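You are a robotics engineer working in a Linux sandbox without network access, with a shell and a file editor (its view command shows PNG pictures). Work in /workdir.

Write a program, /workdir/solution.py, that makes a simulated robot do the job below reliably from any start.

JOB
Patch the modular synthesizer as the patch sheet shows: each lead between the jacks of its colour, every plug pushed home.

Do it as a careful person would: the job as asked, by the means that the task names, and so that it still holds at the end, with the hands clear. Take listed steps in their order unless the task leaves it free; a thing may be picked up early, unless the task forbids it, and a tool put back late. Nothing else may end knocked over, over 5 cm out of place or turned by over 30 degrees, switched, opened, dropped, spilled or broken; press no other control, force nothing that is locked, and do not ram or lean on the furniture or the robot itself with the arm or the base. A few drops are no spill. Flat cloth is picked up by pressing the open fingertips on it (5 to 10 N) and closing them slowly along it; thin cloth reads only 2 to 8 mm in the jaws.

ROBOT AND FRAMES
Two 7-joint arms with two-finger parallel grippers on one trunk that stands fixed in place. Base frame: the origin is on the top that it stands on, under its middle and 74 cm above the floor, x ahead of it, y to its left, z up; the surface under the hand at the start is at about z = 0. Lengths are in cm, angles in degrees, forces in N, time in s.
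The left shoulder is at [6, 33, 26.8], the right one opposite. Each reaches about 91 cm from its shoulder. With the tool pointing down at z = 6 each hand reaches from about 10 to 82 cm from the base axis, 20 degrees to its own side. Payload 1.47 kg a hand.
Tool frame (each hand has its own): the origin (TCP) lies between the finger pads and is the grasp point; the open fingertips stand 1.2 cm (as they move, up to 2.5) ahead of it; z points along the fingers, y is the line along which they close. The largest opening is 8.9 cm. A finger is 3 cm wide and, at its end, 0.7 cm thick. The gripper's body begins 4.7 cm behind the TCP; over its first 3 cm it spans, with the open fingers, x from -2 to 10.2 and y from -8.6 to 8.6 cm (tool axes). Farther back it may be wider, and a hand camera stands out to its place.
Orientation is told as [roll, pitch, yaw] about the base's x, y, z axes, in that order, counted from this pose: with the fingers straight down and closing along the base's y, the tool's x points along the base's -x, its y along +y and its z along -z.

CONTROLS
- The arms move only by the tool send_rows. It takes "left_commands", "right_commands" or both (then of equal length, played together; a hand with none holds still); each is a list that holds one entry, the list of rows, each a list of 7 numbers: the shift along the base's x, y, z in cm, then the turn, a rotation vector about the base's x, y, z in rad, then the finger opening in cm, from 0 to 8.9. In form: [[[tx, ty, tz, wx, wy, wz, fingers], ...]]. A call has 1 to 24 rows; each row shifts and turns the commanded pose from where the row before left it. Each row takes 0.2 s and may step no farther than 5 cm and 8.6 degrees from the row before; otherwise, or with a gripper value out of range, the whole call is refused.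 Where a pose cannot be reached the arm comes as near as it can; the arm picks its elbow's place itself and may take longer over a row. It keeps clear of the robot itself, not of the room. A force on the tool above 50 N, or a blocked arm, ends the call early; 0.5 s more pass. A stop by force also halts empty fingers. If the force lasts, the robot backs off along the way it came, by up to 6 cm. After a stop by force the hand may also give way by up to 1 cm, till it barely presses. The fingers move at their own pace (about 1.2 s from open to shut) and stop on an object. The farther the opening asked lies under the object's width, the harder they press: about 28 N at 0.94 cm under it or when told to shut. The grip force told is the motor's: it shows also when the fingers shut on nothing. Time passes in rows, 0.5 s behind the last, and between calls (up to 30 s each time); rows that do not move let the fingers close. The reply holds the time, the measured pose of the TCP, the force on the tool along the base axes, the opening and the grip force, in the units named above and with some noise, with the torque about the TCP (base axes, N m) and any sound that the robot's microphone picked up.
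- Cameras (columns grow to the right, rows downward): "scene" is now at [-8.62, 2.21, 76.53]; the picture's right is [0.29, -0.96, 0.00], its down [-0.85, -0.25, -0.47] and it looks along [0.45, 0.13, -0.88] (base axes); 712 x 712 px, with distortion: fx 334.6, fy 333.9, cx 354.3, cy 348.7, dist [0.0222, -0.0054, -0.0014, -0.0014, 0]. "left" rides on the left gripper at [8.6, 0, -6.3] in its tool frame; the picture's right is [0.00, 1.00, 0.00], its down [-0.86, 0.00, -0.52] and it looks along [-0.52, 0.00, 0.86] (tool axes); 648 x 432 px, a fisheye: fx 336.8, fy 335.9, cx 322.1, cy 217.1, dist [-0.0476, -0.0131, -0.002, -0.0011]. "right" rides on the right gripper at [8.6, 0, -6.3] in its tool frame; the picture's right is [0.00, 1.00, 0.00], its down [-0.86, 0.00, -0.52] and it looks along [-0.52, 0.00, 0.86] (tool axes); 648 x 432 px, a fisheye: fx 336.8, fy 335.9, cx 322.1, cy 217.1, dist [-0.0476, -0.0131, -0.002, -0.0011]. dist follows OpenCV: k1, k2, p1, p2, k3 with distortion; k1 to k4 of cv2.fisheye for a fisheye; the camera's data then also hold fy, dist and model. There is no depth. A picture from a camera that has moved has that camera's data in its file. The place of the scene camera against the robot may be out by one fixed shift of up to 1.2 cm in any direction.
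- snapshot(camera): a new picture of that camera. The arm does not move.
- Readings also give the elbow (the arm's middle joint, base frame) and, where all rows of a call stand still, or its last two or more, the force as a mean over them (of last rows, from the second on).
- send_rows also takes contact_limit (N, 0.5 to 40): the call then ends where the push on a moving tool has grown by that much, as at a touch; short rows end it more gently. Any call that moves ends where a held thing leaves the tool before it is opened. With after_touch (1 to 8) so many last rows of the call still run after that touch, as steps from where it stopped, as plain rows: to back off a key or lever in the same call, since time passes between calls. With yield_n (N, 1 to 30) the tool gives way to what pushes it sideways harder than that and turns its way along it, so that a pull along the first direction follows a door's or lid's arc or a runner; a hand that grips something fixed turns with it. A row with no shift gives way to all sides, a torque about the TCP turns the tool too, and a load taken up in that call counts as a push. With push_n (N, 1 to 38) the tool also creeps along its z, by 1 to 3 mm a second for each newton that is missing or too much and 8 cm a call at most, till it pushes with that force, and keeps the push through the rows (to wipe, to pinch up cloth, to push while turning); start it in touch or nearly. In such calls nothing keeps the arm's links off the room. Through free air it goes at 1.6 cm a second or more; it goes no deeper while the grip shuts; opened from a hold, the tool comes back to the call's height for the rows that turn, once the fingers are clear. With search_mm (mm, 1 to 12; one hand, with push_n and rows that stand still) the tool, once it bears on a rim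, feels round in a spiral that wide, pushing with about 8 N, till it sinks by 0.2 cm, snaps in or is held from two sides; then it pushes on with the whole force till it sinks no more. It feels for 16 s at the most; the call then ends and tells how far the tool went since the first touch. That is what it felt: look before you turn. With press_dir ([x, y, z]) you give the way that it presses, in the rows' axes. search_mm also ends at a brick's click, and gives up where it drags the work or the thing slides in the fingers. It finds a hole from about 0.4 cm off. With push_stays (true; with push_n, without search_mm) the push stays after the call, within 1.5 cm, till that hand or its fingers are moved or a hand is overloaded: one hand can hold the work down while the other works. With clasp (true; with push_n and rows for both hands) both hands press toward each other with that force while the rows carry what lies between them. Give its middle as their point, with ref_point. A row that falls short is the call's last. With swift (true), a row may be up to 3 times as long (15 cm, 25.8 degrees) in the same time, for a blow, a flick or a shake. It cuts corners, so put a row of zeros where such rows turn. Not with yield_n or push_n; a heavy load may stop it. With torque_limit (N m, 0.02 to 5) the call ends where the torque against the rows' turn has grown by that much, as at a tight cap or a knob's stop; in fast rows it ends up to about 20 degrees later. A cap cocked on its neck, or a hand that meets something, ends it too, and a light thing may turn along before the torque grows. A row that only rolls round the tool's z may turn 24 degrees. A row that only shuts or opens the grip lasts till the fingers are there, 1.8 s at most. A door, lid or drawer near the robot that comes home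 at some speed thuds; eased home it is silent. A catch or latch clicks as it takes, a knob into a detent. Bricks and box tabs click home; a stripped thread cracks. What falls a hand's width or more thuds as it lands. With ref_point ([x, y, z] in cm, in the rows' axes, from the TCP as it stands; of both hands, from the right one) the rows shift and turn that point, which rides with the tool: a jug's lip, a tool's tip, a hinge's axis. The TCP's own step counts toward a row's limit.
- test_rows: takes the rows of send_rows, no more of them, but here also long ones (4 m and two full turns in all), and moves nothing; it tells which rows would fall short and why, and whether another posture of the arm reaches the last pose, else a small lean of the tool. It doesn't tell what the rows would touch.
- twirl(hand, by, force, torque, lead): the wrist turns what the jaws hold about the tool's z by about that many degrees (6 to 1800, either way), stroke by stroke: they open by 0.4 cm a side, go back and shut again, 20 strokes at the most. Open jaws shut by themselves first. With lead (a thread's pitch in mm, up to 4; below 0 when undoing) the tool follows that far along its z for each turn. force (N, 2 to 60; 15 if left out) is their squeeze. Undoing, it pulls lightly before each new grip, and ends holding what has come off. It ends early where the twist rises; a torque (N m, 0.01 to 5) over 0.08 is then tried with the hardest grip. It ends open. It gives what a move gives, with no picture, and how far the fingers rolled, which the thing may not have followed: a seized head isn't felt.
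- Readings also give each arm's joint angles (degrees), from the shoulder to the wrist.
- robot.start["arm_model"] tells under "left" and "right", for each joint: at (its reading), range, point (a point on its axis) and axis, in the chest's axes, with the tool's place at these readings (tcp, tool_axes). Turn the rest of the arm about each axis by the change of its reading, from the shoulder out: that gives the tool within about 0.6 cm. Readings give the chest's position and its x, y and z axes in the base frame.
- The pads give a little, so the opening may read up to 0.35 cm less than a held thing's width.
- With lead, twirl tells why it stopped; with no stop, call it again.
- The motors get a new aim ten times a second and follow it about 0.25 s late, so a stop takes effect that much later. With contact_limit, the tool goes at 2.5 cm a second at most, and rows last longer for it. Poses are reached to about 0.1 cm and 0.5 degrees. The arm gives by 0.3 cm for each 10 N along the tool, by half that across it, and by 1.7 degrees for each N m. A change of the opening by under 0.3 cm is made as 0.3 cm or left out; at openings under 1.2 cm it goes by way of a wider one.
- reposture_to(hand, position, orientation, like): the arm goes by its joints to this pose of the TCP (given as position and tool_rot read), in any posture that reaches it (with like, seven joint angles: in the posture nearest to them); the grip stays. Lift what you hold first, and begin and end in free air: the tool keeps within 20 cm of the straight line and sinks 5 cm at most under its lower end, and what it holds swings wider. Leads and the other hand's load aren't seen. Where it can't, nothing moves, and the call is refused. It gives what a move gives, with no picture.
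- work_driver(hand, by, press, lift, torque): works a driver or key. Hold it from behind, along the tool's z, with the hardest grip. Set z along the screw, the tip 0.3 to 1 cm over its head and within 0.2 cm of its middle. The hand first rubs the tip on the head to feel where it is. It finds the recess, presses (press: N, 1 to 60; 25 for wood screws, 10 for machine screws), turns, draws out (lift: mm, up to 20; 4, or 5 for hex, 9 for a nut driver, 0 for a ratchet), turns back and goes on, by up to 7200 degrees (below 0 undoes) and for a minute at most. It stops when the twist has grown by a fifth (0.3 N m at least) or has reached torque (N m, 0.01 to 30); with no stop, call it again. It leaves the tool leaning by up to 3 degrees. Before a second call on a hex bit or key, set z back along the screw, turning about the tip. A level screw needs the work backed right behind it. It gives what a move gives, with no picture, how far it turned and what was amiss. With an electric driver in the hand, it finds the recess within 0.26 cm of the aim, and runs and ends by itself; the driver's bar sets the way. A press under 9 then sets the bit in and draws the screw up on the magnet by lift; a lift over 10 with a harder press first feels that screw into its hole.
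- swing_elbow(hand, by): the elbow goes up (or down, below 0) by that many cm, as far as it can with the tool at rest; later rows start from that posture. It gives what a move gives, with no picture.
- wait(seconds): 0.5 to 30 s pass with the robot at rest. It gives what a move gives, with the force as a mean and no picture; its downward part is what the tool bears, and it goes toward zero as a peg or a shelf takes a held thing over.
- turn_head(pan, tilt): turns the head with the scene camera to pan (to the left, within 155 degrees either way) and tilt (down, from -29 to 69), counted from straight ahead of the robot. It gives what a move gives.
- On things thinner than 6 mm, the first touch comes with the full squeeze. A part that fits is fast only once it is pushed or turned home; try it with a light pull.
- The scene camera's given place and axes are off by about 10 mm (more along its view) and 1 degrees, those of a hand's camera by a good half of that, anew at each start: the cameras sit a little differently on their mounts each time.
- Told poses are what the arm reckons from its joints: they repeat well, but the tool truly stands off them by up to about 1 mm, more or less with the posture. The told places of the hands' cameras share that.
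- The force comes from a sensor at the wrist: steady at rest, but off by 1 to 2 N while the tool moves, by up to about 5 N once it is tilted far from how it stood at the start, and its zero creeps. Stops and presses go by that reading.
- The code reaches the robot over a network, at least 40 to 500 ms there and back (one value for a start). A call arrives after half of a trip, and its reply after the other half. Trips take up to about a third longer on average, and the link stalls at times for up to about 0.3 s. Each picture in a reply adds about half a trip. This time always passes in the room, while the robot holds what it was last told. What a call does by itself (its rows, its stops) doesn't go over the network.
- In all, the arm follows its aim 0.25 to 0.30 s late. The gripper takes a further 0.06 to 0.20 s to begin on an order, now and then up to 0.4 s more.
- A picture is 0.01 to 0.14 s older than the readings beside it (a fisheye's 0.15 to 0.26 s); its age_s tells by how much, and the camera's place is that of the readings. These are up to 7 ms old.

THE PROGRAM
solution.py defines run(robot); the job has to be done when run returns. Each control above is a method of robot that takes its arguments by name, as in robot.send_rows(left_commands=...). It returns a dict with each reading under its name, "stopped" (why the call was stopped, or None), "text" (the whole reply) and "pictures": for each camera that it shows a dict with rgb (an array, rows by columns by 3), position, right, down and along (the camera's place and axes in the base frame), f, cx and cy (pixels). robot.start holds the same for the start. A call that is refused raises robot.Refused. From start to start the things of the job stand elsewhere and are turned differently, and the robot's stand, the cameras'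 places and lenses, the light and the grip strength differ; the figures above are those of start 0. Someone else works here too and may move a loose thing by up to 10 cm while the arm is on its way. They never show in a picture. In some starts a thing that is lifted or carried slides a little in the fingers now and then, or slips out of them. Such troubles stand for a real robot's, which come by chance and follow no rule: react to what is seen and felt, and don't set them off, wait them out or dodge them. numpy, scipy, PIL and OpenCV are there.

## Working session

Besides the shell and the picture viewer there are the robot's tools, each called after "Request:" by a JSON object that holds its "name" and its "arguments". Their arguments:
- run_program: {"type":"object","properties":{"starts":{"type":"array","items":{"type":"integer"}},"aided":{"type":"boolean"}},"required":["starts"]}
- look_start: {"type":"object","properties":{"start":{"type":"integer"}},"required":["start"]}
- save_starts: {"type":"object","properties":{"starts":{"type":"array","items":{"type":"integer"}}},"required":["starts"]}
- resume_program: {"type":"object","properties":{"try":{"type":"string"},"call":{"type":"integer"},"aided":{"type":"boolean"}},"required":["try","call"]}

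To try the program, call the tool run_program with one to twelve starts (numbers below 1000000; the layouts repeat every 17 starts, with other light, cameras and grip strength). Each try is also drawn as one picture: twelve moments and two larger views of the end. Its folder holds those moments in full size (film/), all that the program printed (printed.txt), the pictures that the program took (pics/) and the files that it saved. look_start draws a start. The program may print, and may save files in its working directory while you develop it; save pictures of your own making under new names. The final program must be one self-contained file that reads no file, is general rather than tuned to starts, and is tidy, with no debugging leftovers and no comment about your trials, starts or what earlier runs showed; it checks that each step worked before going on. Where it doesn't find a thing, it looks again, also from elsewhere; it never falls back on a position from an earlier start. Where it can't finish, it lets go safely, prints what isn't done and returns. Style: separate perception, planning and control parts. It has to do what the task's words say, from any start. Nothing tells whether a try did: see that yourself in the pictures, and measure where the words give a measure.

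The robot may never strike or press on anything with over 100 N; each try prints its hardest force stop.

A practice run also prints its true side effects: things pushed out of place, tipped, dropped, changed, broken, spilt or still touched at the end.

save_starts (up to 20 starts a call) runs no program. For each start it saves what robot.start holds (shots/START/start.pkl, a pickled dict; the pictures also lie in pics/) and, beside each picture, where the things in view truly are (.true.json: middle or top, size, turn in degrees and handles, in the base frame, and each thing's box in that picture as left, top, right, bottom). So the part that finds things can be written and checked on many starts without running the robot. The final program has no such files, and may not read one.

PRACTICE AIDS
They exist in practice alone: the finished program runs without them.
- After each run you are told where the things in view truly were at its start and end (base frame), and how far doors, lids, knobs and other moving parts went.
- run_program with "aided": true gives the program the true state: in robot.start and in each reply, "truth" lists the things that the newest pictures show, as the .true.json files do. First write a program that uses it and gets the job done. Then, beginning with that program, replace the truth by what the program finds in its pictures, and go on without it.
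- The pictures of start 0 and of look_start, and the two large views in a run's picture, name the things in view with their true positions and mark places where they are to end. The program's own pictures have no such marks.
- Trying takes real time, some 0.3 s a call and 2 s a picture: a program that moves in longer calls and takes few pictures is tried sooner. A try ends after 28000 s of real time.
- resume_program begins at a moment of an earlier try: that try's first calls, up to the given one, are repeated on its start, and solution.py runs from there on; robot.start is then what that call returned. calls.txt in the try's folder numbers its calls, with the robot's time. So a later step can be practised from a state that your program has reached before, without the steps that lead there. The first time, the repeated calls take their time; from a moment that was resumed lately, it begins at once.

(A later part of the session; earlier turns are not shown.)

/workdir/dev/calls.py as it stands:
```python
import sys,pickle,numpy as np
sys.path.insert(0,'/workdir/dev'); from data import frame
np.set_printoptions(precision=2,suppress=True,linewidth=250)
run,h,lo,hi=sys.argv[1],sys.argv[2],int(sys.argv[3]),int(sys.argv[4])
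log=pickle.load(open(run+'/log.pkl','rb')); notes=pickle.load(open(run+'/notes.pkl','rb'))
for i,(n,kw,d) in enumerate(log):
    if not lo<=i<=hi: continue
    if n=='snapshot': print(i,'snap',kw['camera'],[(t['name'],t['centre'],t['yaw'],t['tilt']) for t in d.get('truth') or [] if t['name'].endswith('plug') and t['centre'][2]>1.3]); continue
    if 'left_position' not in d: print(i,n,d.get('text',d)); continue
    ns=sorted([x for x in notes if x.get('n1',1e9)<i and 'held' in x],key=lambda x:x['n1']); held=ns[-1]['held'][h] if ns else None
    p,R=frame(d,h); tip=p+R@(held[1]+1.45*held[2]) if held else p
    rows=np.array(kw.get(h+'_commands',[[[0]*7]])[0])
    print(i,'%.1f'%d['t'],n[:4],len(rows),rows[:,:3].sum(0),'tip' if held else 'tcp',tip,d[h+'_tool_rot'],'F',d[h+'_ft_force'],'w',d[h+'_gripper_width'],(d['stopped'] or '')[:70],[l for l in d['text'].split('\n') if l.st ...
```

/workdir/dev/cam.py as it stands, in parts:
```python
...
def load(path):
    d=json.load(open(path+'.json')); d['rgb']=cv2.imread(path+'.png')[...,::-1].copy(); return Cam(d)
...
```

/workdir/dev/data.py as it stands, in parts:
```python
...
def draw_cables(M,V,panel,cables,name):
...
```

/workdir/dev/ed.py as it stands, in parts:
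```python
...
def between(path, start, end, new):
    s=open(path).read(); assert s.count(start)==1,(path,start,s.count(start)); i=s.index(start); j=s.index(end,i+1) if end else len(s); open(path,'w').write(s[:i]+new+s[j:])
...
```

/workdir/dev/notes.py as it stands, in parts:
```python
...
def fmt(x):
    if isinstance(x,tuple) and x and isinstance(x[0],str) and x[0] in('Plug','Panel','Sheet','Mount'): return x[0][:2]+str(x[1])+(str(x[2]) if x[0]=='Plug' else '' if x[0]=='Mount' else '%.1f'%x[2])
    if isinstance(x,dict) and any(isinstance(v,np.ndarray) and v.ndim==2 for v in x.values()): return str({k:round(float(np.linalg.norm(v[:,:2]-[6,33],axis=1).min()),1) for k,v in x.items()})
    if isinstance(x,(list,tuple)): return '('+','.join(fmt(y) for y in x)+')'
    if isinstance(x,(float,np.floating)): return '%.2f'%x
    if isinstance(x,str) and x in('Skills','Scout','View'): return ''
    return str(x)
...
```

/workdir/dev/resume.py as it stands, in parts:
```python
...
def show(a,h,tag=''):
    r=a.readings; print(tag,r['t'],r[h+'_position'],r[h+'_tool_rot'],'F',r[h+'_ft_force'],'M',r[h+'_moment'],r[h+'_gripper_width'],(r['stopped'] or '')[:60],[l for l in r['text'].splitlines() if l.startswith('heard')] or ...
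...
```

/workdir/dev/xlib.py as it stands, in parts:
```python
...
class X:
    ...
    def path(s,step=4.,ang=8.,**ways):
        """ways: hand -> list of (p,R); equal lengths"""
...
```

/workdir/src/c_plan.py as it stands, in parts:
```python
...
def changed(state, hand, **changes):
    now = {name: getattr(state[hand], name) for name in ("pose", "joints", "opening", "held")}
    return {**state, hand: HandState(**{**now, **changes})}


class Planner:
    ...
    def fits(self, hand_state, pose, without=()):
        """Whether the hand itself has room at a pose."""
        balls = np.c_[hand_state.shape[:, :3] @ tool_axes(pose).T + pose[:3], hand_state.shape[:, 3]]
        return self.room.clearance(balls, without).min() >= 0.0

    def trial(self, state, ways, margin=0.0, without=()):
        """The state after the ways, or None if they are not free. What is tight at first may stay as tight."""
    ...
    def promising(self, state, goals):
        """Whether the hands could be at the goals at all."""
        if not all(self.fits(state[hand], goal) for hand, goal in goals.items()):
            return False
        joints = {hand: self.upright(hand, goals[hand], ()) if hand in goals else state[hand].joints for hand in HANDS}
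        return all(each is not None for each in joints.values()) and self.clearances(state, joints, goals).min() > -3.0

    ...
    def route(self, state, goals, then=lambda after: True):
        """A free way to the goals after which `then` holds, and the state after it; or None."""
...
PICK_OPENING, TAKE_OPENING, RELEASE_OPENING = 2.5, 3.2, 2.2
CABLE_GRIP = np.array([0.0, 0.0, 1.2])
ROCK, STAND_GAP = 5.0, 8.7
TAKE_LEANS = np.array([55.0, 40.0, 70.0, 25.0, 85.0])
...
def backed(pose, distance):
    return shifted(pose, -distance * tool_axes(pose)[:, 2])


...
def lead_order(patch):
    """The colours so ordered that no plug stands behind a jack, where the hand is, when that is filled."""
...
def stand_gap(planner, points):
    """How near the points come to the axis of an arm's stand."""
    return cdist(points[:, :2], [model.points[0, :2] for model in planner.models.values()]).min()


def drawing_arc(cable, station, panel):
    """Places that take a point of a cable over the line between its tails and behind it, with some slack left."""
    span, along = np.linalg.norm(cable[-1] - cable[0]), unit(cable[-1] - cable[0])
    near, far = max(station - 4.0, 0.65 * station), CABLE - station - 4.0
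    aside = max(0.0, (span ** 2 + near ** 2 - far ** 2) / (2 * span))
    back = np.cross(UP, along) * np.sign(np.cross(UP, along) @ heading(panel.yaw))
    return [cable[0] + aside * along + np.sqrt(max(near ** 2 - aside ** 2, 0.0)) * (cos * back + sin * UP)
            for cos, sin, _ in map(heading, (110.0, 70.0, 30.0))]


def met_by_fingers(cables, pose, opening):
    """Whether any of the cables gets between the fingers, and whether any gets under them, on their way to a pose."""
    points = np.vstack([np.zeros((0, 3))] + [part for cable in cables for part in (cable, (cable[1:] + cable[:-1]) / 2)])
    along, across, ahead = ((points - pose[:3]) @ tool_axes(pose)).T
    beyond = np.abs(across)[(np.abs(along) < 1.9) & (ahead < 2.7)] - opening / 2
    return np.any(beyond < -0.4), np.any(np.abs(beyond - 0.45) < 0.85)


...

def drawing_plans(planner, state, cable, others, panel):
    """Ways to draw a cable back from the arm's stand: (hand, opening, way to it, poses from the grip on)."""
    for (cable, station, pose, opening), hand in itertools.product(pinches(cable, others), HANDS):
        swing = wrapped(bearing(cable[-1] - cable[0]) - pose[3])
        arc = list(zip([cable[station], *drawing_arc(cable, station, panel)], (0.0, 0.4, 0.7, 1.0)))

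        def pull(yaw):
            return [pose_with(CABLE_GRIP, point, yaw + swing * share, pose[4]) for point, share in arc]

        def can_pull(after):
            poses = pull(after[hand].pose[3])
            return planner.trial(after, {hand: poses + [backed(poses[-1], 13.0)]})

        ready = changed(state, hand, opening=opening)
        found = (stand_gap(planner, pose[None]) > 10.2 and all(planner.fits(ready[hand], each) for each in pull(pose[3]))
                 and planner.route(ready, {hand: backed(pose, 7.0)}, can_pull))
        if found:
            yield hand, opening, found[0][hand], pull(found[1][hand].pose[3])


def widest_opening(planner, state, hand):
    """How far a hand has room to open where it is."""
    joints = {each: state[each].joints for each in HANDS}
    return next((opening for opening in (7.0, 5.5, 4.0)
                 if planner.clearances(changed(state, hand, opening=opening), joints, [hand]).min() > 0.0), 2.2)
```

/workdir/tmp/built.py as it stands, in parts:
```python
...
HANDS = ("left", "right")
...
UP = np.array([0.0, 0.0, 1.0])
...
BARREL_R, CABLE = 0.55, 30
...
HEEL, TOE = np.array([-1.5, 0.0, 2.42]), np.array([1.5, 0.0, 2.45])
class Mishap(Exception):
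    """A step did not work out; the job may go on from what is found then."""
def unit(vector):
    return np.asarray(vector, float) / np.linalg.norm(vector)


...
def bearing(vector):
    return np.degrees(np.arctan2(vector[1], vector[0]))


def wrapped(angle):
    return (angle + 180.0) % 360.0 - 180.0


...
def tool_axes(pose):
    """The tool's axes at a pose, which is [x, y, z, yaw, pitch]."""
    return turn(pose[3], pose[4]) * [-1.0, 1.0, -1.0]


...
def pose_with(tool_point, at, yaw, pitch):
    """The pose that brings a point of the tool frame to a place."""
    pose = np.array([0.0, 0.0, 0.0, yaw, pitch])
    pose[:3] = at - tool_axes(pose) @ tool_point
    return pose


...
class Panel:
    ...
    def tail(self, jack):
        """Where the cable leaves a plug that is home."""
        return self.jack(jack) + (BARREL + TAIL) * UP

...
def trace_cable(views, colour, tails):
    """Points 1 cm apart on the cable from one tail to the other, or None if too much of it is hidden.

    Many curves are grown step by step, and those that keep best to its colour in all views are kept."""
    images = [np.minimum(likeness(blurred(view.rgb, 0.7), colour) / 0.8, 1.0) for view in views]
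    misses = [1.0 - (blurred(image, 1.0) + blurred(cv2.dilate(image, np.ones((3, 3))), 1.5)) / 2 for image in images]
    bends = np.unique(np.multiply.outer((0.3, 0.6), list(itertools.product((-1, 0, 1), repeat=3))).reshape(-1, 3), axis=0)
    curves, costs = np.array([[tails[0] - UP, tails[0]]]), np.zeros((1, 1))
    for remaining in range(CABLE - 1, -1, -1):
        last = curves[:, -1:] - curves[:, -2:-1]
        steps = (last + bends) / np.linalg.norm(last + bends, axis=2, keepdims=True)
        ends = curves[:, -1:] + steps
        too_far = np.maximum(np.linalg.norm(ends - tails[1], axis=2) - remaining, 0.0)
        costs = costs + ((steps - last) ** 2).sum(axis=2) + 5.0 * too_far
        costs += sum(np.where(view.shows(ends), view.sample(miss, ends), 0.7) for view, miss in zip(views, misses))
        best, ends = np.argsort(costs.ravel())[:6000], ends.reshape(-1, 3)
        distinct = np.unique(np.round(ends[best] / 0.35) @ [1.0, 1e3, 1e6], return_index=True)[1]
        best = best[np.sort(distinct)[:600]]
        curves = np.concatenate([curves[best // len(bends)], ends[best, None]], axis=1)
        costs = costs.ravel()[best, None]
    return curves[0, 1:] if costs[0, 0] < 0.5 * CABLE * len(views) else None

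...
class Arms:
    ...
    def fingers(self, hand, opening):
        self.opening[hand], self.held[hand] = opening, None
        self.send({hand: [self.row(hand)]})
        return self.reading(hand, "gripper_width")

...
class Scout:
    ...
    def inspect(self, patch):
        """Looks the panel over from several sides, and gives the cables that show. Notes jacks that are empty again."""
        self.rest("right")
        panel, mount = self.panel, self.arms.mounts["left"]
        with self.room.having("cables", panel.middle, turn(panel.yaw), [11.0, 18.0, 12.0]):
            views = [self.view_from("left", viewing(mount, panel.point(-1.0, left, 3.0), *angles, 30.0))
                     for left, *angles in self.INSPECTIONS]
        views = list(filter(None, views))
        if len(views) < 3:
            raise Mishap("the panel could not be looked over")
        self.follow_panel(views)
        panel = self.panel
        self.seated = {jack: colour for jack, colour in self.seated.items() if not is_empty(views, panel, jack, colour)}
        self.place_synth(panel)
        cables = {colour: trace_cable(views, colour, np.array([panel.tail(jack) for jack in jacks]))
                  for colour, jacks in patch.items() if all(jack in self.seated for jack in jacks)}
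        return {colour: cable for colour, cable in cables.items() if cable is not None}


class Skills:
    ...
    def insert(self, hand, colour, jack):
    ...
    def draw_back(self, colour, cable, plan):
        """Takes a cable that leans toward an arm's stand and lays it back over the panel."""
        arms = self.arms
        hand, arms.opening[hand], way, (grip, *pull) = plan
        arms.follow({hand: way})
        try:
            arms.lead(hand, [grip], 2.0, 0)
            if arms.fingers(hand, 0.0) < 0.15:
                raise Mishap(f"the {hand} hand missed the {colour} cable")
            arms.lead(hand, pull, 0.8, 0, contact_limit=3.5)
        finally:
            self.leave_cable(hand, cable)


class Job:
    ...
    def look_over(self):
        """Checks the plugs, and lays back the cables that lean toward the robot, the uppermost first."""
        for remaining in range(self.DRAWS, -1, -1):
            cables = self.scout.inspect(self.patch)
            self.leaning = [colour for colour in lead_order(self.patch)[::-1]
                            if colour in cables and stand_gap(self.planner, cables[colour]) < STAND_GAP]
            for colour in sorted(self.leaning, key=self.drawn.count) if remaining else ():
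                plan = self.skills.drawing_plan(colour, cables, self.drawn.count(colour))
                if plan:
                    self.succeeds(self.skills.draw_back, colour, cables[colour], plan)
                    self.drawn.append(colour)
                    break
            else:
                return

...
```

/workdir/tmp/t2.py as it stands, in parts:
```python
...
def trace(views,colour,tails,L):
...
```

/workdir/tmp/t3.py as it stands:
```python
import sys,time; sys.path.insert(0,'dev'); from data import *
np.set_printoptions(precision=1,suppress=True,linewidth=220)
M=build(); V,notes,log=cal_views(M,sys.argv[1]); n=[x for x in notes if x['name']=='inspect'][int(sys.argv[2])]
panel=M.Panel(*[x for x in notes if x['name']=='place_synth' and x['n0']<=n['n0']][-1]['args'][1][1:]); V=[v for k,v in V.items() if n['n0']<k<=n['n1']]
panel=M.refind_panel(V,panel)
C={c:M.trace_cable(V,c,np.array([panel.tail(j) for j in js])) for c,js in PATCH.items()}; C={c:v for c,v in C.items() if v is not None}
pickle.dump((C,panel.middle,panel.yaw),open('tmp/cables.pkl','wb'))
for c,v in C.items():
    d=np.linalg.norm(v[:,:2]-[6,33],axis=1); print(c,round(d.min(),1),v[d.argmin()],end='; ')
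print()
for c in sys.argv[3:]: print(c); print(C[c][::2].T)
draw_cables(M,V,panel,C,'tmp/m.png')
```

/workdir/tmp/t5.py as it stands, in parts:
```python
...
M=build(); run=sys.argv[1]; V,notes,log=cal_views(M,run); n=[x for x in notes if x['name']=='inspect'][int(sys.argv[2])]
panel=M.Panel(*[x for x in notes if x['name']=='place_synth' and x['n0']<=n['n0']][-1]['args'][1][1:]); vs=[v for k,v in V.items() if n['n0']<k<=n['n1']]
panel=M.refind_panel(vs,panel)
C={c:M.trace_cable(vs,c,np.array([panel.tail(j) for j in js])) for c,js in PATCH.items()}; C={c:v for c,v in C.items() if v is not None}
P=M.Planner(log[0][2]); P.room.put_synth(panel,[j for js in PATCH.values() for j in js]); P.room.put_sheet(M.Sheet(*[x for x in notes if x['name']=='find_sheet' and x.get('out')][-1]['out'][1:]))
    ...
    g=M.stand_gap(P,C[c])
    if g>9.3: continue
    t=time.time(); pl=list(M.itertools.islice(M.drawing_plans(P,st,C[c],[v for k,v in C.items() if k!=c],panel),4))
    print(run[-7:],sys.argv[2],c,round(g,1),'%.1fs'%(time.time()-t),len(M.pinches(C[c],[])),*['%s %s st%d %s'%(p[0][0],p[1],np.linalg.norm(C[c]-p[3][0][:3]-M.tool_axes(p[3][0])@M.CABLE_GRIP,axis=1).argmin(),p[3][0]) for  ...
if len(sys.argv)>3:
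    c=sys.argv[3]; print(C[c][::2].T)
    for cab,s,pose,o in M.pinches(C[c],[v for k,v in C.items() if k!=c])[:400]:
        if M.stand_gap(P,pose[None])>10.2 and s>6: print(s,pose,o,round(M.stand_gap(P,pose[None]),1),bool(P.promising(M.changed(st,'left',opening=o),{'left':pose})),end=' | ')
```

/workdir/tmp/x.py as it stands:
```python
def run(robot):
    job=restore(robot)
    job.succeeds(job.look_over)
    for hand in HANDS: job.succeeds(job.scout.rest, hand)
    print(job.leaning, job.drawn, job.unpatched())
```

```bash
cd /workdir; for r in "16 20" "35 39" "54 58" "76 80" "98 102"; do python dev/calls.py runs/034_start70 left $r | cut -c1-150 | sed 's/stopped in row/ROW/'; echo; done; python - <<'E'
import pickle
log=pickle.load(open('/workdir/runs/034_start70/log.pkl','rb'))
print(log[19][2]['text'][:900])
E
```

```text
16 632.9 send 7 [-6.99  7.48 -8.07] tcp [20.89 35.98 17.85] [0.0, -40.0, 158.4] F [0.3, 0.1, 0.0] w 2.2  
17 635.0 send 6 [-4.1   1.73 -5.4 ] tcp [16.82 37.75 12.5 ] [0.1, -40.1, 157.8] F [-0.3, 1.0, 3.7] w 2.2  
18 636.6 send 1 [0. 0. 0.] tcp [16.83 37.75 12.37] [0.1, -40.1, 157.8] F [0.4, 0.1, 0.1] w 0.29  
19 639.7 send 18 [ 7.38 -0.84 -0.21] tcp [20.06 36.37 14.17] [-0.1, -40.3, -148.4] F [-0.8, -0.4, -1.9] w 0.29 ROW 10 (left hand): the forc
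20 641.7 send 1 [0. 0. 0.] tcp [20.08 36.4  14.22] [-0.1, -40.3, -148.5] F [0.0, 0.2, 0.1] w 6.99  

35 678.5 send 11 [-12.4   18.15 -10.84] tcp [15.47 46.71 15.01] [0.0, -10.0, -149.3] F [0.5, 0.1, 0.3] w 3.19  
36 680.5 send 6 [-1.01 -0.71 -6.85] tcp [14.43 45.94  8.19] [0.0, -10.0, -149.4] F [0.4, 0.0, 0.5] w 3.19  
37 682.4 send 1 [0. 0. 0.] tcp [14.46 45.94  8.18] [0.0, -10.0, -148.9] F [0.5, -0.4, 0.8] w 0.35  
38 684.0 send 23 [ 9.98 -0.06  4.56] tcp [14.77 46.11  8.8 ] [0.0, -10.3, -147.0] F [-1.5, -0.9, 0.3] w 0.35 ROW 4 (left hand): the force o
39 686.1 send 1 [0. 0. 0.] tcp [14.85 46.19  8.79] [0.0, -9.9, -146.1] F [0.3, 0.2, 0.5] w 6.96  

54 724.8 send 8 [-11.75  -9.05 -10.91] tcp [16.17 19.5  14.96] [-0.2, -9.8, 169.5] F [0.3, 0.1, 0.4] w 3.16  
55 726.8 send 6 [-1.19  0.16 -6.89] tcp [14.98 19.63  8.1 ] [0.3, -10.1, 169.3] F [0.2, 0.2, 0.5] w 3.16  
56 728.4 send 1 [0. 0. 0.] tcp [14.98 19.61  8.09] [0.4, -10.1, 169.3] F [0.5, -1.1, 0.4] w 0.99  
57 729.8 send 23 [10.35  1.48  4.82] tcp [14.92 19.68  8.12] [-0.1, -10.1, 168.0] F [-2.0, 1.8, 1.6] w 0.29 ROW 3 (left hand): the force on
58 731.9 send 1 [0. 0. 0.] tcp [15.   19.62  8.1 ] [-0.2, -10.0, 167.0] F [0.1, 0.2, 0.6] w 3.97  

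76 773.5 send 8 [-9.54  8.55 -6.28] tcp [18.4  37.08 19.57] [0.0, -9.9, -175.1] F [0.4, 0.0, 0.3] w 2.2  
77 775.6 send 6 [-1.28 -0.12 -6.89] tcp [17.05 36.94 12.75] [0.0, -9.9, -175.1] F [0.5, 0.2, 0.7] w 2.2  
78 777.3 send 1 [0. 0. 0.] tcp [17.03 36.93 12.71] [0.0, -9.9, -175.1] F [0.4, 0.2, 0.8] w 0.29  
79 781.1 send 17 [ 7.75 -0.55  0.03] tcp [21.92 36.28 14.91] [-0.2, -10.4, -116.5] F [-0.8, -0.3, -0.9] w 0.29 ROW 12 (left hand): the forc
80 783.2 send 1 [0. 0. 0.] tcp [21.94 36.3  14.93] [-0.2, -10.3, -116.5] F [0.1, 0.3, 0.7] w 6.99  

98 820.6 send 9 [-10.48  17.36  -9.07] tcp [17.41 45.83 16.85] [-0.2, -10.0, 165.2] F [0.3, 0.2, 0.4] w 3.19  
99 822.6 send 6 [-1.17  0.33 -6.95] tcp [16.22 46.21  9.84] [0.0, -10.2, 165.2] F [0.2, 0.3, 0.5] w 3.19  
100 824.5 send 1 [0. 0. 0.] tcp [16.36 46.56 10.  ] [-0.9, -10.1, 165.4] F [1.6, 9.3, 0.5] w 1.13  
101 825.8 send 16 [ 7.02 -0.29  2.09] tcp [16.42 46.72 10.07] [-0.9, -10.1, 166.1] F [0.9, 3.6, 0.6] w 1.13 ROW 2 (left hand): the force on
102 827.6 send 1 [0. 0. 0.] tcp [16.4  46.55  9.98] [-0.6, -10.4, 166.0] F [0.1, 0.5, 0.2] w 6.99  

t: 639.7
left_position: [20.06, 36.37, 14.17]
left_tool_rot: [-0.1, -40.3, -148.4]
left_ft_force: [-0.8, -0.4, -1.9]
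left_moment: [-0.04, 0.0, 0.02]
left_gripper_width: 0.29
left_gripper_force: 28.0
left_joint angles: [-6.5, -22.5, -16.3, 155.4, 1.6, 85.9, 11.5]
left_elbow: [-0.68, 33.71, 55.8]
right_position: [30.03, -27.95, 39.98]
right_tool_rot: [-0.1, 0.2, -90.1]
right_ft_force: [-0.3, 0.1, 0.1]
right_moment: [-0.02, -0.05, -0.01]
right_gripper_width: 2.15
right_gripper_force: 0.1
right_joint angles: [12.8, -42.2, -0.6, 123.9, -0.3, 98.4, -77.5]
right_elbow: [-9.4, -36.62, 52.01]
left joints allow a turn about the tool's z of: [260.0, -170.0]
chest position: [0.01, -0.01, 26.8]
chest axes: [[1.0, 0.0, 0.0], [0.0, 1.0, 0.0], [0.0, 0.0, 1.0]]
head pan, tilt: [37.8, 61.7]
stopped in row 10 (left hand): the force on the tool changed by as much as was asked; the commanded pose now lies on
```

```bash
cd /workdir; python - <<'E'
import sys; sys.path.insert(0,'dev'); from ed import *
sub(C,"near, far = max(station - 4.0, 0.65 * station), CABLE - station - 4.0","near, far = station - 4.0, CABLE - station - 4.0")
between(C,"def met_by_fingers(","def drawing_plans(",'''def met_by_fingers(points, radius, pose, opening):
    """Whether any of the balls gets between the fingers, and whether any gets under them, on their way to a pose."""
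    along, across, ahead = ((points - pose[:3]) @ tool_axes(pose)).T
    beyond = np.abs(across)[(np.abs(along) < 1.6 + radius) & (ahead < TOE[2] + radius)] - opening / 2
    return np.any(beyond < 0.0), np.any(np.abs(beyond - 0.45) < 0.6 + radius)


def pinches(cable, others):
    """Ways to set the fingers over a cable and nothing else: (cable from its nearer end, station, pose, opening).

    Those far along the cable, and those that tread on no other cable, come first."""
    def dense(*cables):
        return np.vstack([part for each in cables for part in (each, (each[1:] + each[:-1]) / 2)])

    own, rest, found = dense(cable), dense(*others, cable[:0]), []
    plugs = np.array([each[end] + rise * UP for each in (cable, *others) for end in (0, -1) for rise in range(-3, 2)])
    for askew, pitch, opening, cable, station in itertools.product(
            (0.0, -25.0, 25.0), (-25.0, -10.0, -40.0), (3.2, 2.2), (cable, cable[::-1]), range(7, 15)):
        way = unit(cable[station + 2] - cable[station - 2])
        pose = pose_with(CABLE_GRIP, cable[station], bearing(way) + askew, pitch)
        pinched, trodden = met_by_fingers(rest, 0.25, pose, opening)
        if not (abs(way @ tool_axes(pose)[:, 2]) > 0.85 or pinched or met_by_fingers(own, 0.25, pose, opening)[1]
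                or any(met_by_fingers(plugs, BARREL_R, pose, opening))):
            found.append((1.5 * trodden - min(station, 13), (cable, station, pose, opening)))
    return [pinch for _, pinch in sorted(found, key=lambda item: item[0])]


''')
sub(B,'''    """Points 1 cm apart on the cable from one tail to the other, or None if too much of it is hidden.
''','''    """Points 1 cm apart on the cable from one tail to the other, and whether enough of it shows to be sure of them.
''')
sub(B,"return curves[0, 1:] if costs[0, 0] < 0.5 * CABLE * len(views) else None","return curves[0, 1:], costs[0, 0] < 0.5 * CABLE * len(views)")
sub(E_,'''        cables = {colour: trace_cable(views, colour, np.array([panel.tail(jack) for jack in jacks]))
                  for colour, jacks in patch.items() if all(jack in self.seated for jack in jacks)}
        return {colour: cable for colour, cable in cables.items() if cable is not None}
''','''        traces = {colour: trace_cable(views, colour, np.array([panel.tail(jack) for jack in jacks]))
                  for colour, jacks in patch.items() if all(jack in self.seated for jack in jacks)}
        return {colour: trace[0] for colour, trace in traces.items()}, [colour for colour in traces if traces[colour][1]]
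''')
sub(E_,'''"""Looks the panel over from several sides, and gives the cables that show. Notes jacks that are empty again."""''','''"""Looks the panel over and notes jacks that are empty again. Gives the cables, and which show clearly."""''')
sub(E_,'''            cables = self.scout.inspect(self.patch)
            self.leaning = [colour for colour in lead_order(self.patch)[::-1]
                            if colour in cables and''','''            cables, clear = self.scout.inspect(self.patch)
            self.leaning = [colour for colour in lead_order(self.patch)[::-1]
                            if colour in clear and''')
sub(E_,'''            if arms.fingers(hand, 0.0) < 0.15:
                raise Mishap(f"the {hand} hand missed the {colour} cable")''','''            if not 0.15 < arms.fingers(hand, 0.0) < 0.6:
                raise Mishap(f"the {hand} hand did not get the {colour} cable by itself")''')
for f in('tmp/t3.py','tmp/t5.py'):
    s=open(f).read().replace("for j in js])) for c,js","for j in js]))[0] for c,js"); open(f,'w').write(s)
sub('dev/notes.py',"    if isinstance(x,(list,tuple)): return '('","    if isinstance(x,np.ndarray) and x.ndim==2: return 'pts'\n    if isinstance(x,(list,tuple)): return '('")
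E
for a in "027_start70 0" "027_start70 -1" "027_start74 0" "027_start74 -1" "027_start75 0" "027_start73 0" "027_start68 0" "024_start52 0" "024_start55 0" "024_start64 0"; do python tmp/t5.py runs/$a 2>&1 | tail -5 & done; wait
```

```text
start52 0 yellow 7.1 0.7s 178
start52 0 green 7.1 0.7s 160
start52 0 blue 9.2 0.5s 35
start55 0 red 6.1 3.7s 165 l 3.2 st9 [ 16.7  34.5  15.4 192.  -25. ] l 2.2 st21 [ 14.5  26.9  16.5 155.6 -25. ]
start70 -1 red 8.3 0.4s 36
start70 -1 blue 8.3 0.4s 33
start70 0 red 9.3 3.3s 41 l 3.2 st14 [ 10.1  44.7   5.6 249.4 -10. ] l 3.2 st12 [ 11.1  45.8   6.9 216.3 -10. ]
start70 0 green 7.0 0.7s 147
start70 0 blue 8.7 0.3s 28
start74 -1 red 8.1 6.4s 32
start75 0 red 8.2 5.6s 73 l 3.2 st12 [ 14.5  40.1   8.8 207.1 -10. ] l 2.2 st11 [ 15.7  40.4   9.2 188.2 -25. ]
start75 0 yellow 9.2 6.1s 110 l 3.2 st8 [ 17.5  37.3   8.6 246.8 -25. ] l 2.2 st8 [ 17.4  37.    8.7 246.8 -10. ]
start64 0 red 6.3 3.2s 156 l 3.2 st12 [ 12.4  41.1  16.5 223.8 -25. ] l 2.2 st12 [ 12.6  41.3  16.4 223.8 -40. ]
start64 0 yellow 8.4 0.4s 102
start64 0 green 8.2 8.0s 84 l 3.2 st18 [ 12.3  23.1   8.6 135.  -10. ]
start68 0 red 8.3 17.0s 66 l 3.2 st12 [ 16.3  34.8   7.7 180.3 -25. ] l 3.2 st11 [ 16.8  35.1   8.3 194.6 -10. ]
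start73 0 red 6.5 3.4s 156 l 3.2 st12 [ 12.9  40.6  16.6 222.8 -25. ] l 2.2 st12 [ 13.1  40.8  16.5 222.8 -40. ]
start73 0 yellow 7.0 5.4s 143 l 3.2 st21 [ 16.3  25.5  10.2 132.2 -10. ] l 3.2 st20 [ 15.4  25.9   9.9 154.2 -10. ]
start73 0 green 8.8 5.6s 119 l 3.2 st17 [ 12.7  23.2  10.2 124.7 -25. ] l 2.2 st17 [ 12.6  23.4  10.3 124.7 -10. ]
start74 0 red 7.8 4.4s 56 l 2.2 st11 [ 11.9  43.6   8.5 194.9 -10. ]
start74 0 yellow 9.0 0.3s 88
start74 0 green 7.1 8.1s 173 l 3.2 st17 [ 14.7  27.5  15.5 141.5 -40. ] l 3.2 st18 [ 14.9  26.7  14.9 122.  -40. ]
```

```bash
cd /workdir; python - <<'E'
s=open('tmp/t5.py').read(); s=s[:s.index("if len(sys.argv)>3:")]
s+='''if len(sys.argv)>3:
    c=sys.argv[3]
    for k in C: print(k); print(C[k][::2].T)
    draw_cables(M,vs,panel,C,'tmp/m.png')
    for cab,s,pose,o in M.pinches(C[c],[]):
        if M.stand_gap(P,pose[None])>10.2 and s>7 and o<3 and pose[4]==-25:
            print(s,pose,o,[(k,[int(b) for b in M.met_by_fingers(v,0.25,pose,o)]) for k,v in C.items() if k!=c and any(M.met_by_fingers(v,0.25,pose,o))],
               [(k,e) for k,v in C.items() for e in(0,-1) if any(M.met_by_fingers(v[e]+np.outer(range(-3,2),M.UP),0.55,pose,o))])
'''
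open('tmp/t5.py','w').write(s)
E
python tmp/t5.py runs/027_start70 0 green | cut -c1-300
```

```text
start70 0 red 9.3 0.6s 41 l 3.2 st14 [ 10.1  44.7   5.6 249.4 -10. ] l 3.2 st12 [ 11.1  45.8   6.9 216.3 -10. ]
start70 0 green 7.0 0.1s 147
start70 0 blue 8.7 0.1s 28
red
[[20.1 19.2 17.5 15.8 14.  12.4 10.9 10.   9.8 10.4 11.7 12.8 13.8 14.8 15.9 16.3]
 [47.2 47.2 46.5 46.4 46.3 46.2 45.6 44.5 42.6 41.2 40.3 39.7 39.1 37.9 36.5 36.1]
 [ 9.  10.6 10.   9.   8.1  6.9  5.7  4.5  4.   4.9  6.1  7.7  9.3 10.5 10.9  9. ]]
yellow
[[16.1 15.8 14.3 13.9 13.5 13.  12.7 12.8 14.3 15.8 17.6 18.7 19.2 19.8 20.2 20.3]
 [47.2 46.9 46.9 46.7 45.3 43.5 41.5 39.6 38.2 37.1 36.2 35.4 34.1 32.8 31.1 30.6]
 [ 9.  10.5  9.6  7.7  6.4  5.8  5.6  5.3  5.7  5.6  5.7  7.1  8.5  9.9 10.7  8.9]]
green
[[20.3 20.3 18.6 17.  15.1 13.2 12.6 12.6 13.5 14.6 14.9 15.7 16.5 17.8 19.5 20.5]
 [36.1 36.1 36.6 37.6 38.4 38.4 37.2 35.3 33.5 31.9 30.6 29.1 27.5 26.  25.  25. ]
 [ 9.  11.  11.9 11.6 11.5 11.8 13.1 13.8 14.  13.5 12.1 11.  10.2 10.3 10.5  9. ]]
blue
[[16.3 16.1 14.8 13.7 12.8 12.  10.8 10.5 11.  12.1 13.4 14.9 16.4 17.8 19.6 20.5]
 [30.5 30.3 29.  27.8 26.9 26.2 25.7 24.1 22.2 20.9 19.9 19.8 20.  19.7 19.4 19.4]
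 [ 9.  10.5 10.   8.8  7.2  5.6  4.   3.4  3.7  4.6  5.8  7.1  8.4  9.7 10.6  9.1]]
purple
[[16.4 16.1 14.8 14.2 13.6 12.7 12.4 11.8 10.5  9.3  9.7 11.  11.8 12.9 14.5 16.5]
 [25.  24.6 23.3 22.2 21.  20.1 19.1 18.3 17.8 16.8 17.7 18.3 18.7 19.  19.3 19.4]
 [ 9.  10.5  9.9  8.4  6.8  5.3  3.7  1.9  0.5  1.4  3.1  4.5  6.3  7.9  9.   9. ]]
9 [  14.7   38.6   12.5 -177.4  -25. ] 2.2 [('red', [1, 1])] []
9 [ 15.6  29.3  12.7 112.6 -25. ] 2.2 [('blue', [1, 1])] [('blue', 0)]
8 [ 15.6  38.2  12.6 167.9 -25. ] 2.2 [('red', [1, 1])] [('red', -1)]
8 [ 16.   28.6  12.1 117.8 -25. ] 2.2 [('blue', [1, 1])] [('blue', 0)]
```

View /workdir/tmp/m.png

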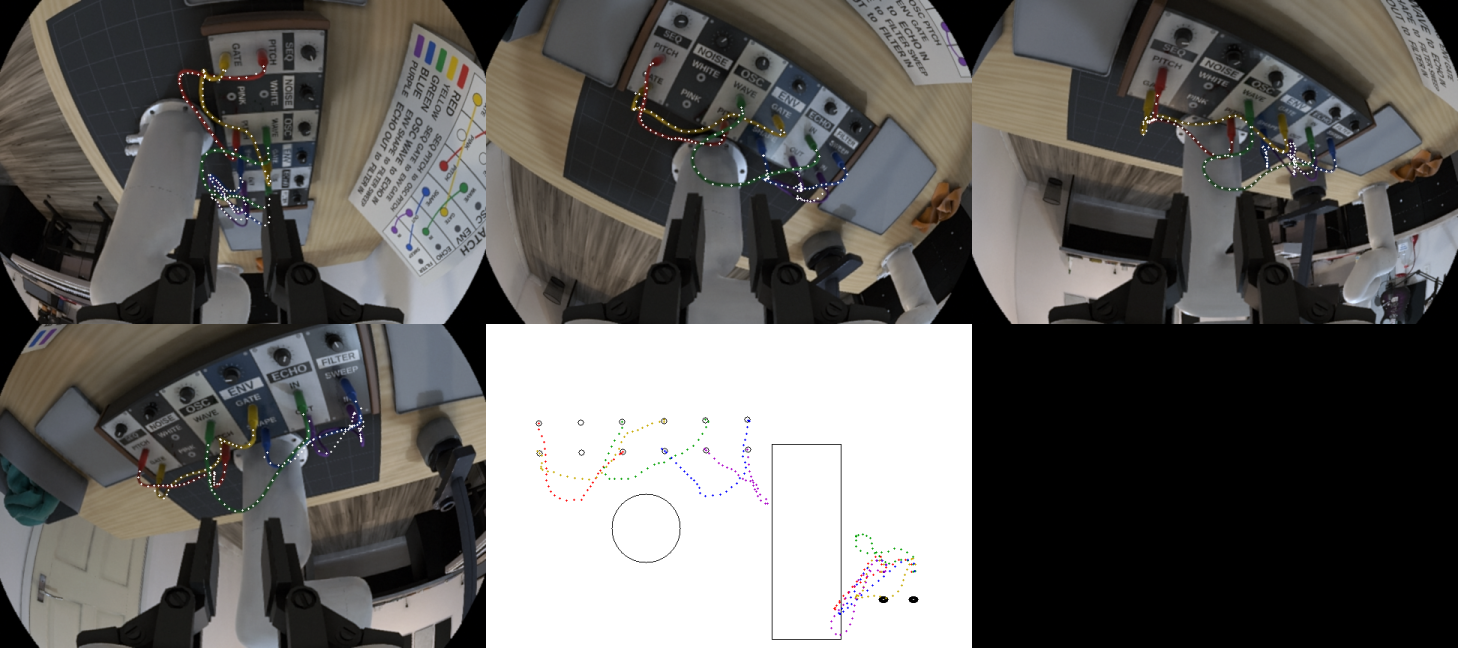

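```bash
cd /workdir; python - <<'E'
import sys; sys.path.insert(0,'dev'); from ed import *
sub(C,"CABLE_GRIP = np.array([0.0, 0.0, 1.2])\n","CABLE_GRIPS = np.array([[0.0, 0.0, 1.2], [0.0, 0.0, 1.75], [-0.8, 0.0, 1.6], [0.8, 0.0, 1.6]])\n")
between(C,"def met_by_fingers(","def widest_opening(",'''def met_by_fingers(points, radius, pose, opening):
    """Whether any of the balls gets between the fingers, and whether any gets under them, on their way to a pose."""
    along, across, ahead = ((points - pose[:3]) @ tool_axes(pose)).T
    outside, beyond = np.maximum(np.abs(along) - TOE[0], ahead - TOE[2]), np.abs(across) - opening / 2
    return np.any((outside < 0.0) & (beyond < 0.0)), np.any((outside < radius + 0.1) & (np.abs(beyond - 0.45) < 0.6 + radius))


def pinches(cable, others):
    """Ways to set the fingers over a cable: (cable from its nearer end, station, grip, pose, opening).

    Those come first that are far along the cable, hold it deep and meet no other cable."""
    def dense(*cables):
        return np.vstack([part for each in cables for part in (each, (each[1:] + each[:-1]) / 2)])

    own, rest, found = dense(cable), dense(*others, cable[:0]), []
    plugs = np.array([each[end] + rise * UP for each in (cable, *others) for end in (0, -1) for rise in range(-3, 2)])
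    for grip, askew, pitch, opening, cable, station in itertools.product(
            CABLE_GRIPS, (0.0, -25.0, 25.0), (-25.0, -10.0, -40.0), (3.2, 2.2), (cable, cable[::-1]), range(7, 15)):
        way = unit(cable[station + 2] - cable[station - 2])
        pose = pose_with(grip, cable[station], bearing(way) + askew, pitch)
        if not (abs(way @ tool_axes(pose)[:, 2]) > 0.85 or met_by_fingers(own, 0.25, pose, opening)[1]
                or any(met_by_fingers(plugs, BARREL_R, pose, opening))):
            cost = np.dot(met_by_fingers(rest, 0.25, pose, opening), (7.0, 1.5)) + 3.0 * grip[2] - min(station, 13)
            found.append((cost, (cable, station, grip, pose, opening)))
    return [pinch for _, pinch in sorted(found, key=lambda item: item[0])]


def drawing_plans(planner, state, cable, others, panel):
    """Ways to draw a cable back from the arm's stand: (hand, opening, way to it, poses from the grip on)."""
    for (cable, station, grip, pose, opening), hand in itertools.product(pinches(cable, others), HANDS):
        swing = wrapped(bearing(cable[-1] - cable[0]) - pose[3])
        arc = list(zip([cable[station], *drawing_arc(cable, station, panel)], (0.0, 0.4, 0.7, 1.0)))

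        def pull(yaw):
            return [pose_with(grip, point, yaw + swing * share, pose[4]) for point, share in arc]

        def can_pull(after):
            poses = pull(after[hand].pose[3])
            return planner.trial(after, {hand: poses + [backed(poses[-1], 13.0)]})

        ready = changed(state, hand, opening=opening)
        found = (stand_gap(planner, pose[None]) > 10.3 and all(planner.fits(ready[hand], each) for each in pull(pose[3]))
                 and planner.promising(ready, {hand: pose}) and planner.route(ready, {hand: backed(pose, 7.0)}, can_pull))
        if found:
            yield hand, opening, found[0][hand], pull(found[1][hand].pose[3])


''')
s=open('tmp/t5.py').read(); s=s[:s.index("if len(sys.argv)>3:")]
s=s.replace("p[3][0][:3]-M.tool_axes(p[3][0])@M.CABLE_GRIP","p[3][0][:3]-M.tool_axes(p[3][0])@[0,0,1.5]").replace("p[3][0]) for p in pl[::3]","str(p[3][0])+str([int(b) for b in M.met_by_fingers(np.vstack([v for k,v in C.items() if k!=c]),.25,p[3][0],p[1])])) for p in pl[::3]").replace("if g>9.3","if g>8.7")
open('tmp/t5.py','w').write(s)
E
for a in "027_start70 0" "027_start70 -1" "027_start74 0" "027_start74 -1" "027_start75 0" "027_start73 0" "027_start68 0" "024_start52 0" "024_start55 0" "024_start64 0"; do python tmp/t5.py runs/$a 2>&1 | tail -5 & done; wait; nproc
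```

```text
start75 0 red 8.2 7.7s 349 l 3.2 st12 [ 14.5  40.1   8.8 207.1 -10. ][0, 0] l 3.2 st13 [ 14.3  39.9   8.6 203.2 -25. ][0, 0]
start55 0 red 6.1 6.9s 664 l 3.2 st9 [ 16.7  34.5  15.4 192.  -25. ][0, 0] l 2.2 st21 [ 14.5  26.9  16.5 155.6 -25. ][0, 0]
start68 0 red 8.3 11.7s 292 l 3.2 st12 [ 16.3  34.8   7.7 180.3 -25. ][0, 0] l 2.2 st12 [ 16.6  34.8   8.2 180.3 -25. ][0, 0]
start52 0 yellow 7.1 6.3s 719 l 3.2 st13 [ 14.1  39.4  13.  233.  -40. ][0, 1] l 3.2 st7 [ 15.4  43.2  10.5 229.7 -10. ][0, 0]
start52 0 green 7.1 5.8s 655 l 3.2 st19 [ 15.4  28.7  14.4 112.9 -40. ][0, 0] l 3.2 st19 [ 15.8  29.3  14.8 137.9 -25. ][0, 0]
start73 0 red 6.5 5.6s 634 l 3.2 st12 [ 13.1  40.8  16.5 222.8 -40. ][0, 0] l 2.2 st12 [ 13.3  40.5  16.7 215.8 -40. ][0, 0]
start73 0 yellow 7.0 7.1s 580 l 3.2 st21 [ 16.3  25.5  10.2 132.2 -10. ][0, 0] l 3.2 st20 [ 15.4  25.9   9.9 154.2 -10. ][0, 1]
start70 -1 red 8.3 5.7s 159 l 2.2 st13 [ 11.   44.4   5.4 232.6 -10. ][0, 1] l 3.2 st9 [ 13.1  45.5   8.5 190.2 -10. ][1, 0]
start70 -1 blue 8.3 16.5s 179 l 2.2 st18 [ 12.4  20.9   6.3 169.7 -10. ][1, 1] l 3.2 st21 [ 13.7  19.9   8.2 166.7 -10. ][1, 1]
start74 0 red 7.8 12.5s 257 l 3.2 st12 [ 11.   43.2   8.5 191.2 -25. ][0, 0] l 3.2 st11 [ 11.7  43.5   9.2 169.9 -25. ][0, 0]
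start74 0 green 7.1 16.3s 697 l 3.2 st18 [ 14.8  26.9  15.  122.  -25. ][0, 0] l 2.2 st18 [ 14.9  26.7  14.9 122.  -40. ][0, 0]
start70 0 green 7.0 22.4s 601 l 3.2 st20 [ 16.   30.2  13.5 138.8 -40. ][0, 0] l 2.2 st21 [ 15.7  29.1  13.2 112.6 -25. ][0, 0]
start70 0 blue 8.7 15.2s 149 l 3.2 st19 [ 12.2  20.5   6.9 168.8 -10. ][1, 1] l 2.2 st21 [ 13.6  19.8   8.2 172.4 -10. ][1, 1]
start64 0 red 6.3 5.7s 647 l 3.2 st12 [ 12.4  41.1  16.5 223.8 -25. ][0, 0] l 2.2 st12 [ 12.6  41.3  16.4 223.8 -40. ][0, 0]
start64 0 yellow 8.4 18.2s 422 l 3.2 st22 [ 21.2  27.9   8.1 106.9 -10. ][0, 0] l 3.2 st23 [ 21.1  28.    9.2  98.  -10. ][0, 0]
start64 0 green 8.2 14.6s 387 l 3.2 st18 [ 12.3  23.1   8.6 135.  -10. ][0, 0] l 2.2 st17 [ 11.6  24.1   9.  116.2 -25. ][0, 0]
start74 -1 red 8.1 40.9s 157 l 2.2 st10 [ 13.8  40.6   8.6 221.2 -10. ][0, 1] l 3.2 st23 [ 16.4  34.6  12.6 172.7 -25. ][0, 0]
2
```

```bash
cd /workdir; sed -i 's/ROCK, STAND_GAP = 5.0, 8.7/ROCK, STAND_GAP = 5.0, 8.5/' src/c_plan.py; python dev/resume.py runs/027_start70 311 tmp/x.py
```

```text
(no output)
```

Request:
{"name": "resume_program", "arguments": {"try": "027_start70", "call": 311}}

```text
start 70: the program ran to its end; ended at 685 s after 34 calls; force stops 0; side effects: none; picture: runs/035_start70/film.png
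truly, at the start (base frame, cm): red patch lead middle [25.4, 65.5, 0.8]; red plug middle [15.6, 67.5, 1.1], turned -90.0 degrees; red plug middle [15.6, 63.5, 1.1], turned -90.0 degrees; yellow patch lead middle [25.4, 57.5, 0.8]; yellow plug middle [15.6, 59.5, 1.1], turned -90.0 degrees; yellow plug middle [15.6, 55.5, 1.1], turned -90.0 degrees; green patch lead middle [22.5, 6.6, 0.8]; green plug middle [12.7, 8.2, 1.1], turned -87.0 degrees; green plug middle [12.9, 4.2, 1.1], turned -87.0 degrees; blue patch lead middle [22.9, -1.4, 0.8]; blue plug middle [13.1, 0.2, 1.1], turned -87.0 degrees; blue plug middle [13.3, -3.8, 1.1], turned -87.0 degrees; purple patch lead middle [23.3, -9.3, 0.8]; purple plug middle [13.5, -7.8, 1.1], turned -87.0 degrees; purple plug middle [13.6, -11.8, 1.1], turned -87.0 degrees; orange polishing cloth middle [26.1, -28.4, 1.7], its own corners [[19.7, -22.3, 0.1], [17.1, -29.9, 0.6], [34.2, -30.6, 0.1], [30.6, -19.4, 0.1]], 26% lying open
truly, at the end (base frame, cm): red patch lead middle [14.1, 42.7, 8.0]; red plug middle [16.3, 36.0, 6.5], turned -27.0 degrees; red plug middle [20.1, 47.2, 6.4], turned 112.0 degrees; yellow patch lead middle [16.0, 39.3, 7.5]; yellow plug middle [16.1, 47.1, 6.4], turned 107.0 degrees; yellow plug middle [20.4, 30.5, 6.4], turned -97.0 degrees; green patch lead middle [20.9, 28.5, 12.8]; green plug middle [20.3, 36.1, 6.5], turned -102.0 degrees; green plug middle [20.5, 25.0, 6.5], turned 75.0 degrees; blue patch lead middle [14.7, 24.2, 7.2]; blue plug middle [20.6, 19.4, 6.5], turned 80.0 degrees; blue plug middle [16.4, 30.5, 6.4], turned -177.0 degrees; purple patch lead middle [13.1, 21.7, 6.6]; purple plug middle [16.6, 19.4, 6.5], turned 77.0 degrees; purple plug middle [16.5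, 24.9, 6.5], turned -175.0 degrees; teal t-shirt middle [27.2, 83.2, 4.8], its own corners (two of the hem, then the upper outer ends) [[28.1, 73.8, 0.7], [25.3, 84.2, 0.6], [40.2, 75.1, 1.6], [21.3, 76.3, 0.5]], the middle of its top edge [30.5, 94.2, 0.9], 12% lying open
[] ['green'] []
cpu 27.6 t 685.1
```

```bash
cd /workdir; python dev/notes.py $(ls -d runs/* | tail -1) | grep -E "inspect|draw_back" | cut -c1-150; python dev/resume.py runs/024_start52 307 tmp/x.py
```

```text
1 14 t598+19 inspect () -> ({'red': 9.3, 'yellow': 9.1, 'green': 7.2, 'blue': 8.8, 'purple': 13.1},(red,yellow,green,blue))
15 21 t617+36 draw_back (,green) -> None
21 33 t654+16 inspect () -> ({'red': 9.3, 'yellow': 9.5, 'green': 11.5, 'blue': 8.5, 'purple': 13.1},(red,yellow,green,blue))
```

Request:
{"name": "resume_program", "arguments": {"try": "024_start52", "call": 307}}

```text
start 52: the program ran to its end; ended at 703 s after 75 calls; force stops 0; side effects: none; picture: runs/036_start52/film.png
truly, at the start (base frame, cm): red patch lead middle [26.5, 65.7, 0.8]; red plug middle [16.7, 67.4, 1.1], turned -88.0 degrees; red plug middle [16.8, 63.4, 1.1], turned -88.0 degrees; yellow patch lead middle [26.8, 57.8, 0.8]; yellow plug middle [17.0, 59.4, 1.1], turned -88.0 degrees; yellow plug middle [17.1, 55.4, 1.1], turned -88.0 degrees; green patch lead middle [24.5, 6.0, 0.8]; green plug middle [14.6, 7.5, 1.1], turned -87.0 degrees; green plug middle [14.8, 3.5, 1.1], turned -87.0 degrees; blue patch lead middle [24.8, -1.9, 0.8]; blue plug middle [15.0, -0.5, 1.1], turned -87.0 degrees; blue plug middle [15.3, -4.5, 1.1], turned -87.0 degrees; purple patch lead middle [25.3, -9.9, 0.8]; purple plug middle [15.5, -8.5, 1.1], turned -87.0 degrees; purple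 plug middle [15.7, -12.4, 1.1], turned -87.0 degrees; patch sheet middle [50.4, 27.6, 13.3], turned -96.0 degrees
truly, at the end (base frame, cm): red patch lead middle [17.1, 43.8, 8.8]; red plug middle [17.5, 35.7, 6.4], turned -32.0 degrees; red plug middle [22.1, 46.5, 6.5], turned 105.0 degrees; yellow patch lead middle [16.7, 39.2, 10.8]; yellow plug middle [18.1, 46.8, 6.5], turned 113.0 degrees; yellow plug middle [21.2, 29.9, 6.4], turned -95.0 degrees; green patch lead middle [22.8, 27.7, 12.9]; green plug middle [21.5, 35.5, 6.4], turned -110.0 degrees; green plug middle [20.9, 24.4, 6.4], turned 77.0 degrees; blue patch lead middle [14.9, 23.8, 7.4]; blue plug middle [20.6, 18.8, 6.4], turned 77.0 degrees; blue plug middle [17.2, 30.1, 6.5], turned -173.0 degrees; purple patch lead middle [13.2, 21.3, 6.6]; purple plug middle [16.6, 19.0, 6.4], turned 78.0 degrees; purple plug middle [16.9, 24.6, 6.4], turned -176.0 degrees; teal t-shirt middle [27.3, 83.2, 4.8], its own corners (two of the hem, then the upper outer ends) [[28.1, 73.8, 0.7], [25.4, 84.2, 0.6], [40.2, 75.1, 1.6], [21.3, 76.3, 0.5]], the middle of its top edge [30.5, 94.2, 0.9], 12% lying open
Mishap: the left hand did not get the yellow cable by itself
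Mishap: stopped in row 13 (left hand): the force on the tool changed by as much as was asked; the commanded pose now lies on the row's line, as far along as the tool got
[] ['green', 'yellow', 'yellow'] []
cpu 50.9 t 702.8
```

```bash
cd /workdir; python dev/notes.py $(ls -d runs/* | tail -1) | grep -E "inspect|draw_back" | cut -c1-150
```

```text
1 14 t540+17 inspect () -> ({'red': 11.0, 'yellow': 7.2, 'green': 7.1, 'blue': 8.8, 'purple': 13.7},(red,yellow,green,blue))
15 22 t556+35 draw_back (,green) -> None
22 34 t591+14 inspect () -> ({'red': 11.0, 'yellow': 7.1, 'green': 14.7, 'blue': 9.4, 'purple': 13.8},(red,yellow,green,blue))
35 40 t605+28 draw_back (,yellow) -> Mishap('the left hand did not get the yellow cable by itself')
40 52 t633+12 inspect () -> ({'red': 11.2, 'yellow': 7.1, 'green': 14.8, 'blue': 9.4, 'purple': 13.8},(red,yellow,green,blue))
56 62 t645+31 draw_back (,yellow) -> Mishap("stopped in row 13 (left hand): the force on the tool changed by as much as was asked; the commanded pose 
62 74 t677+12 inspect () -> ({'red': 11.8, 'yellow': 8.8, 'green': 14.7, 'blue': 9.4, 'purple': 13.8},(red,yellow,green,blue))
```

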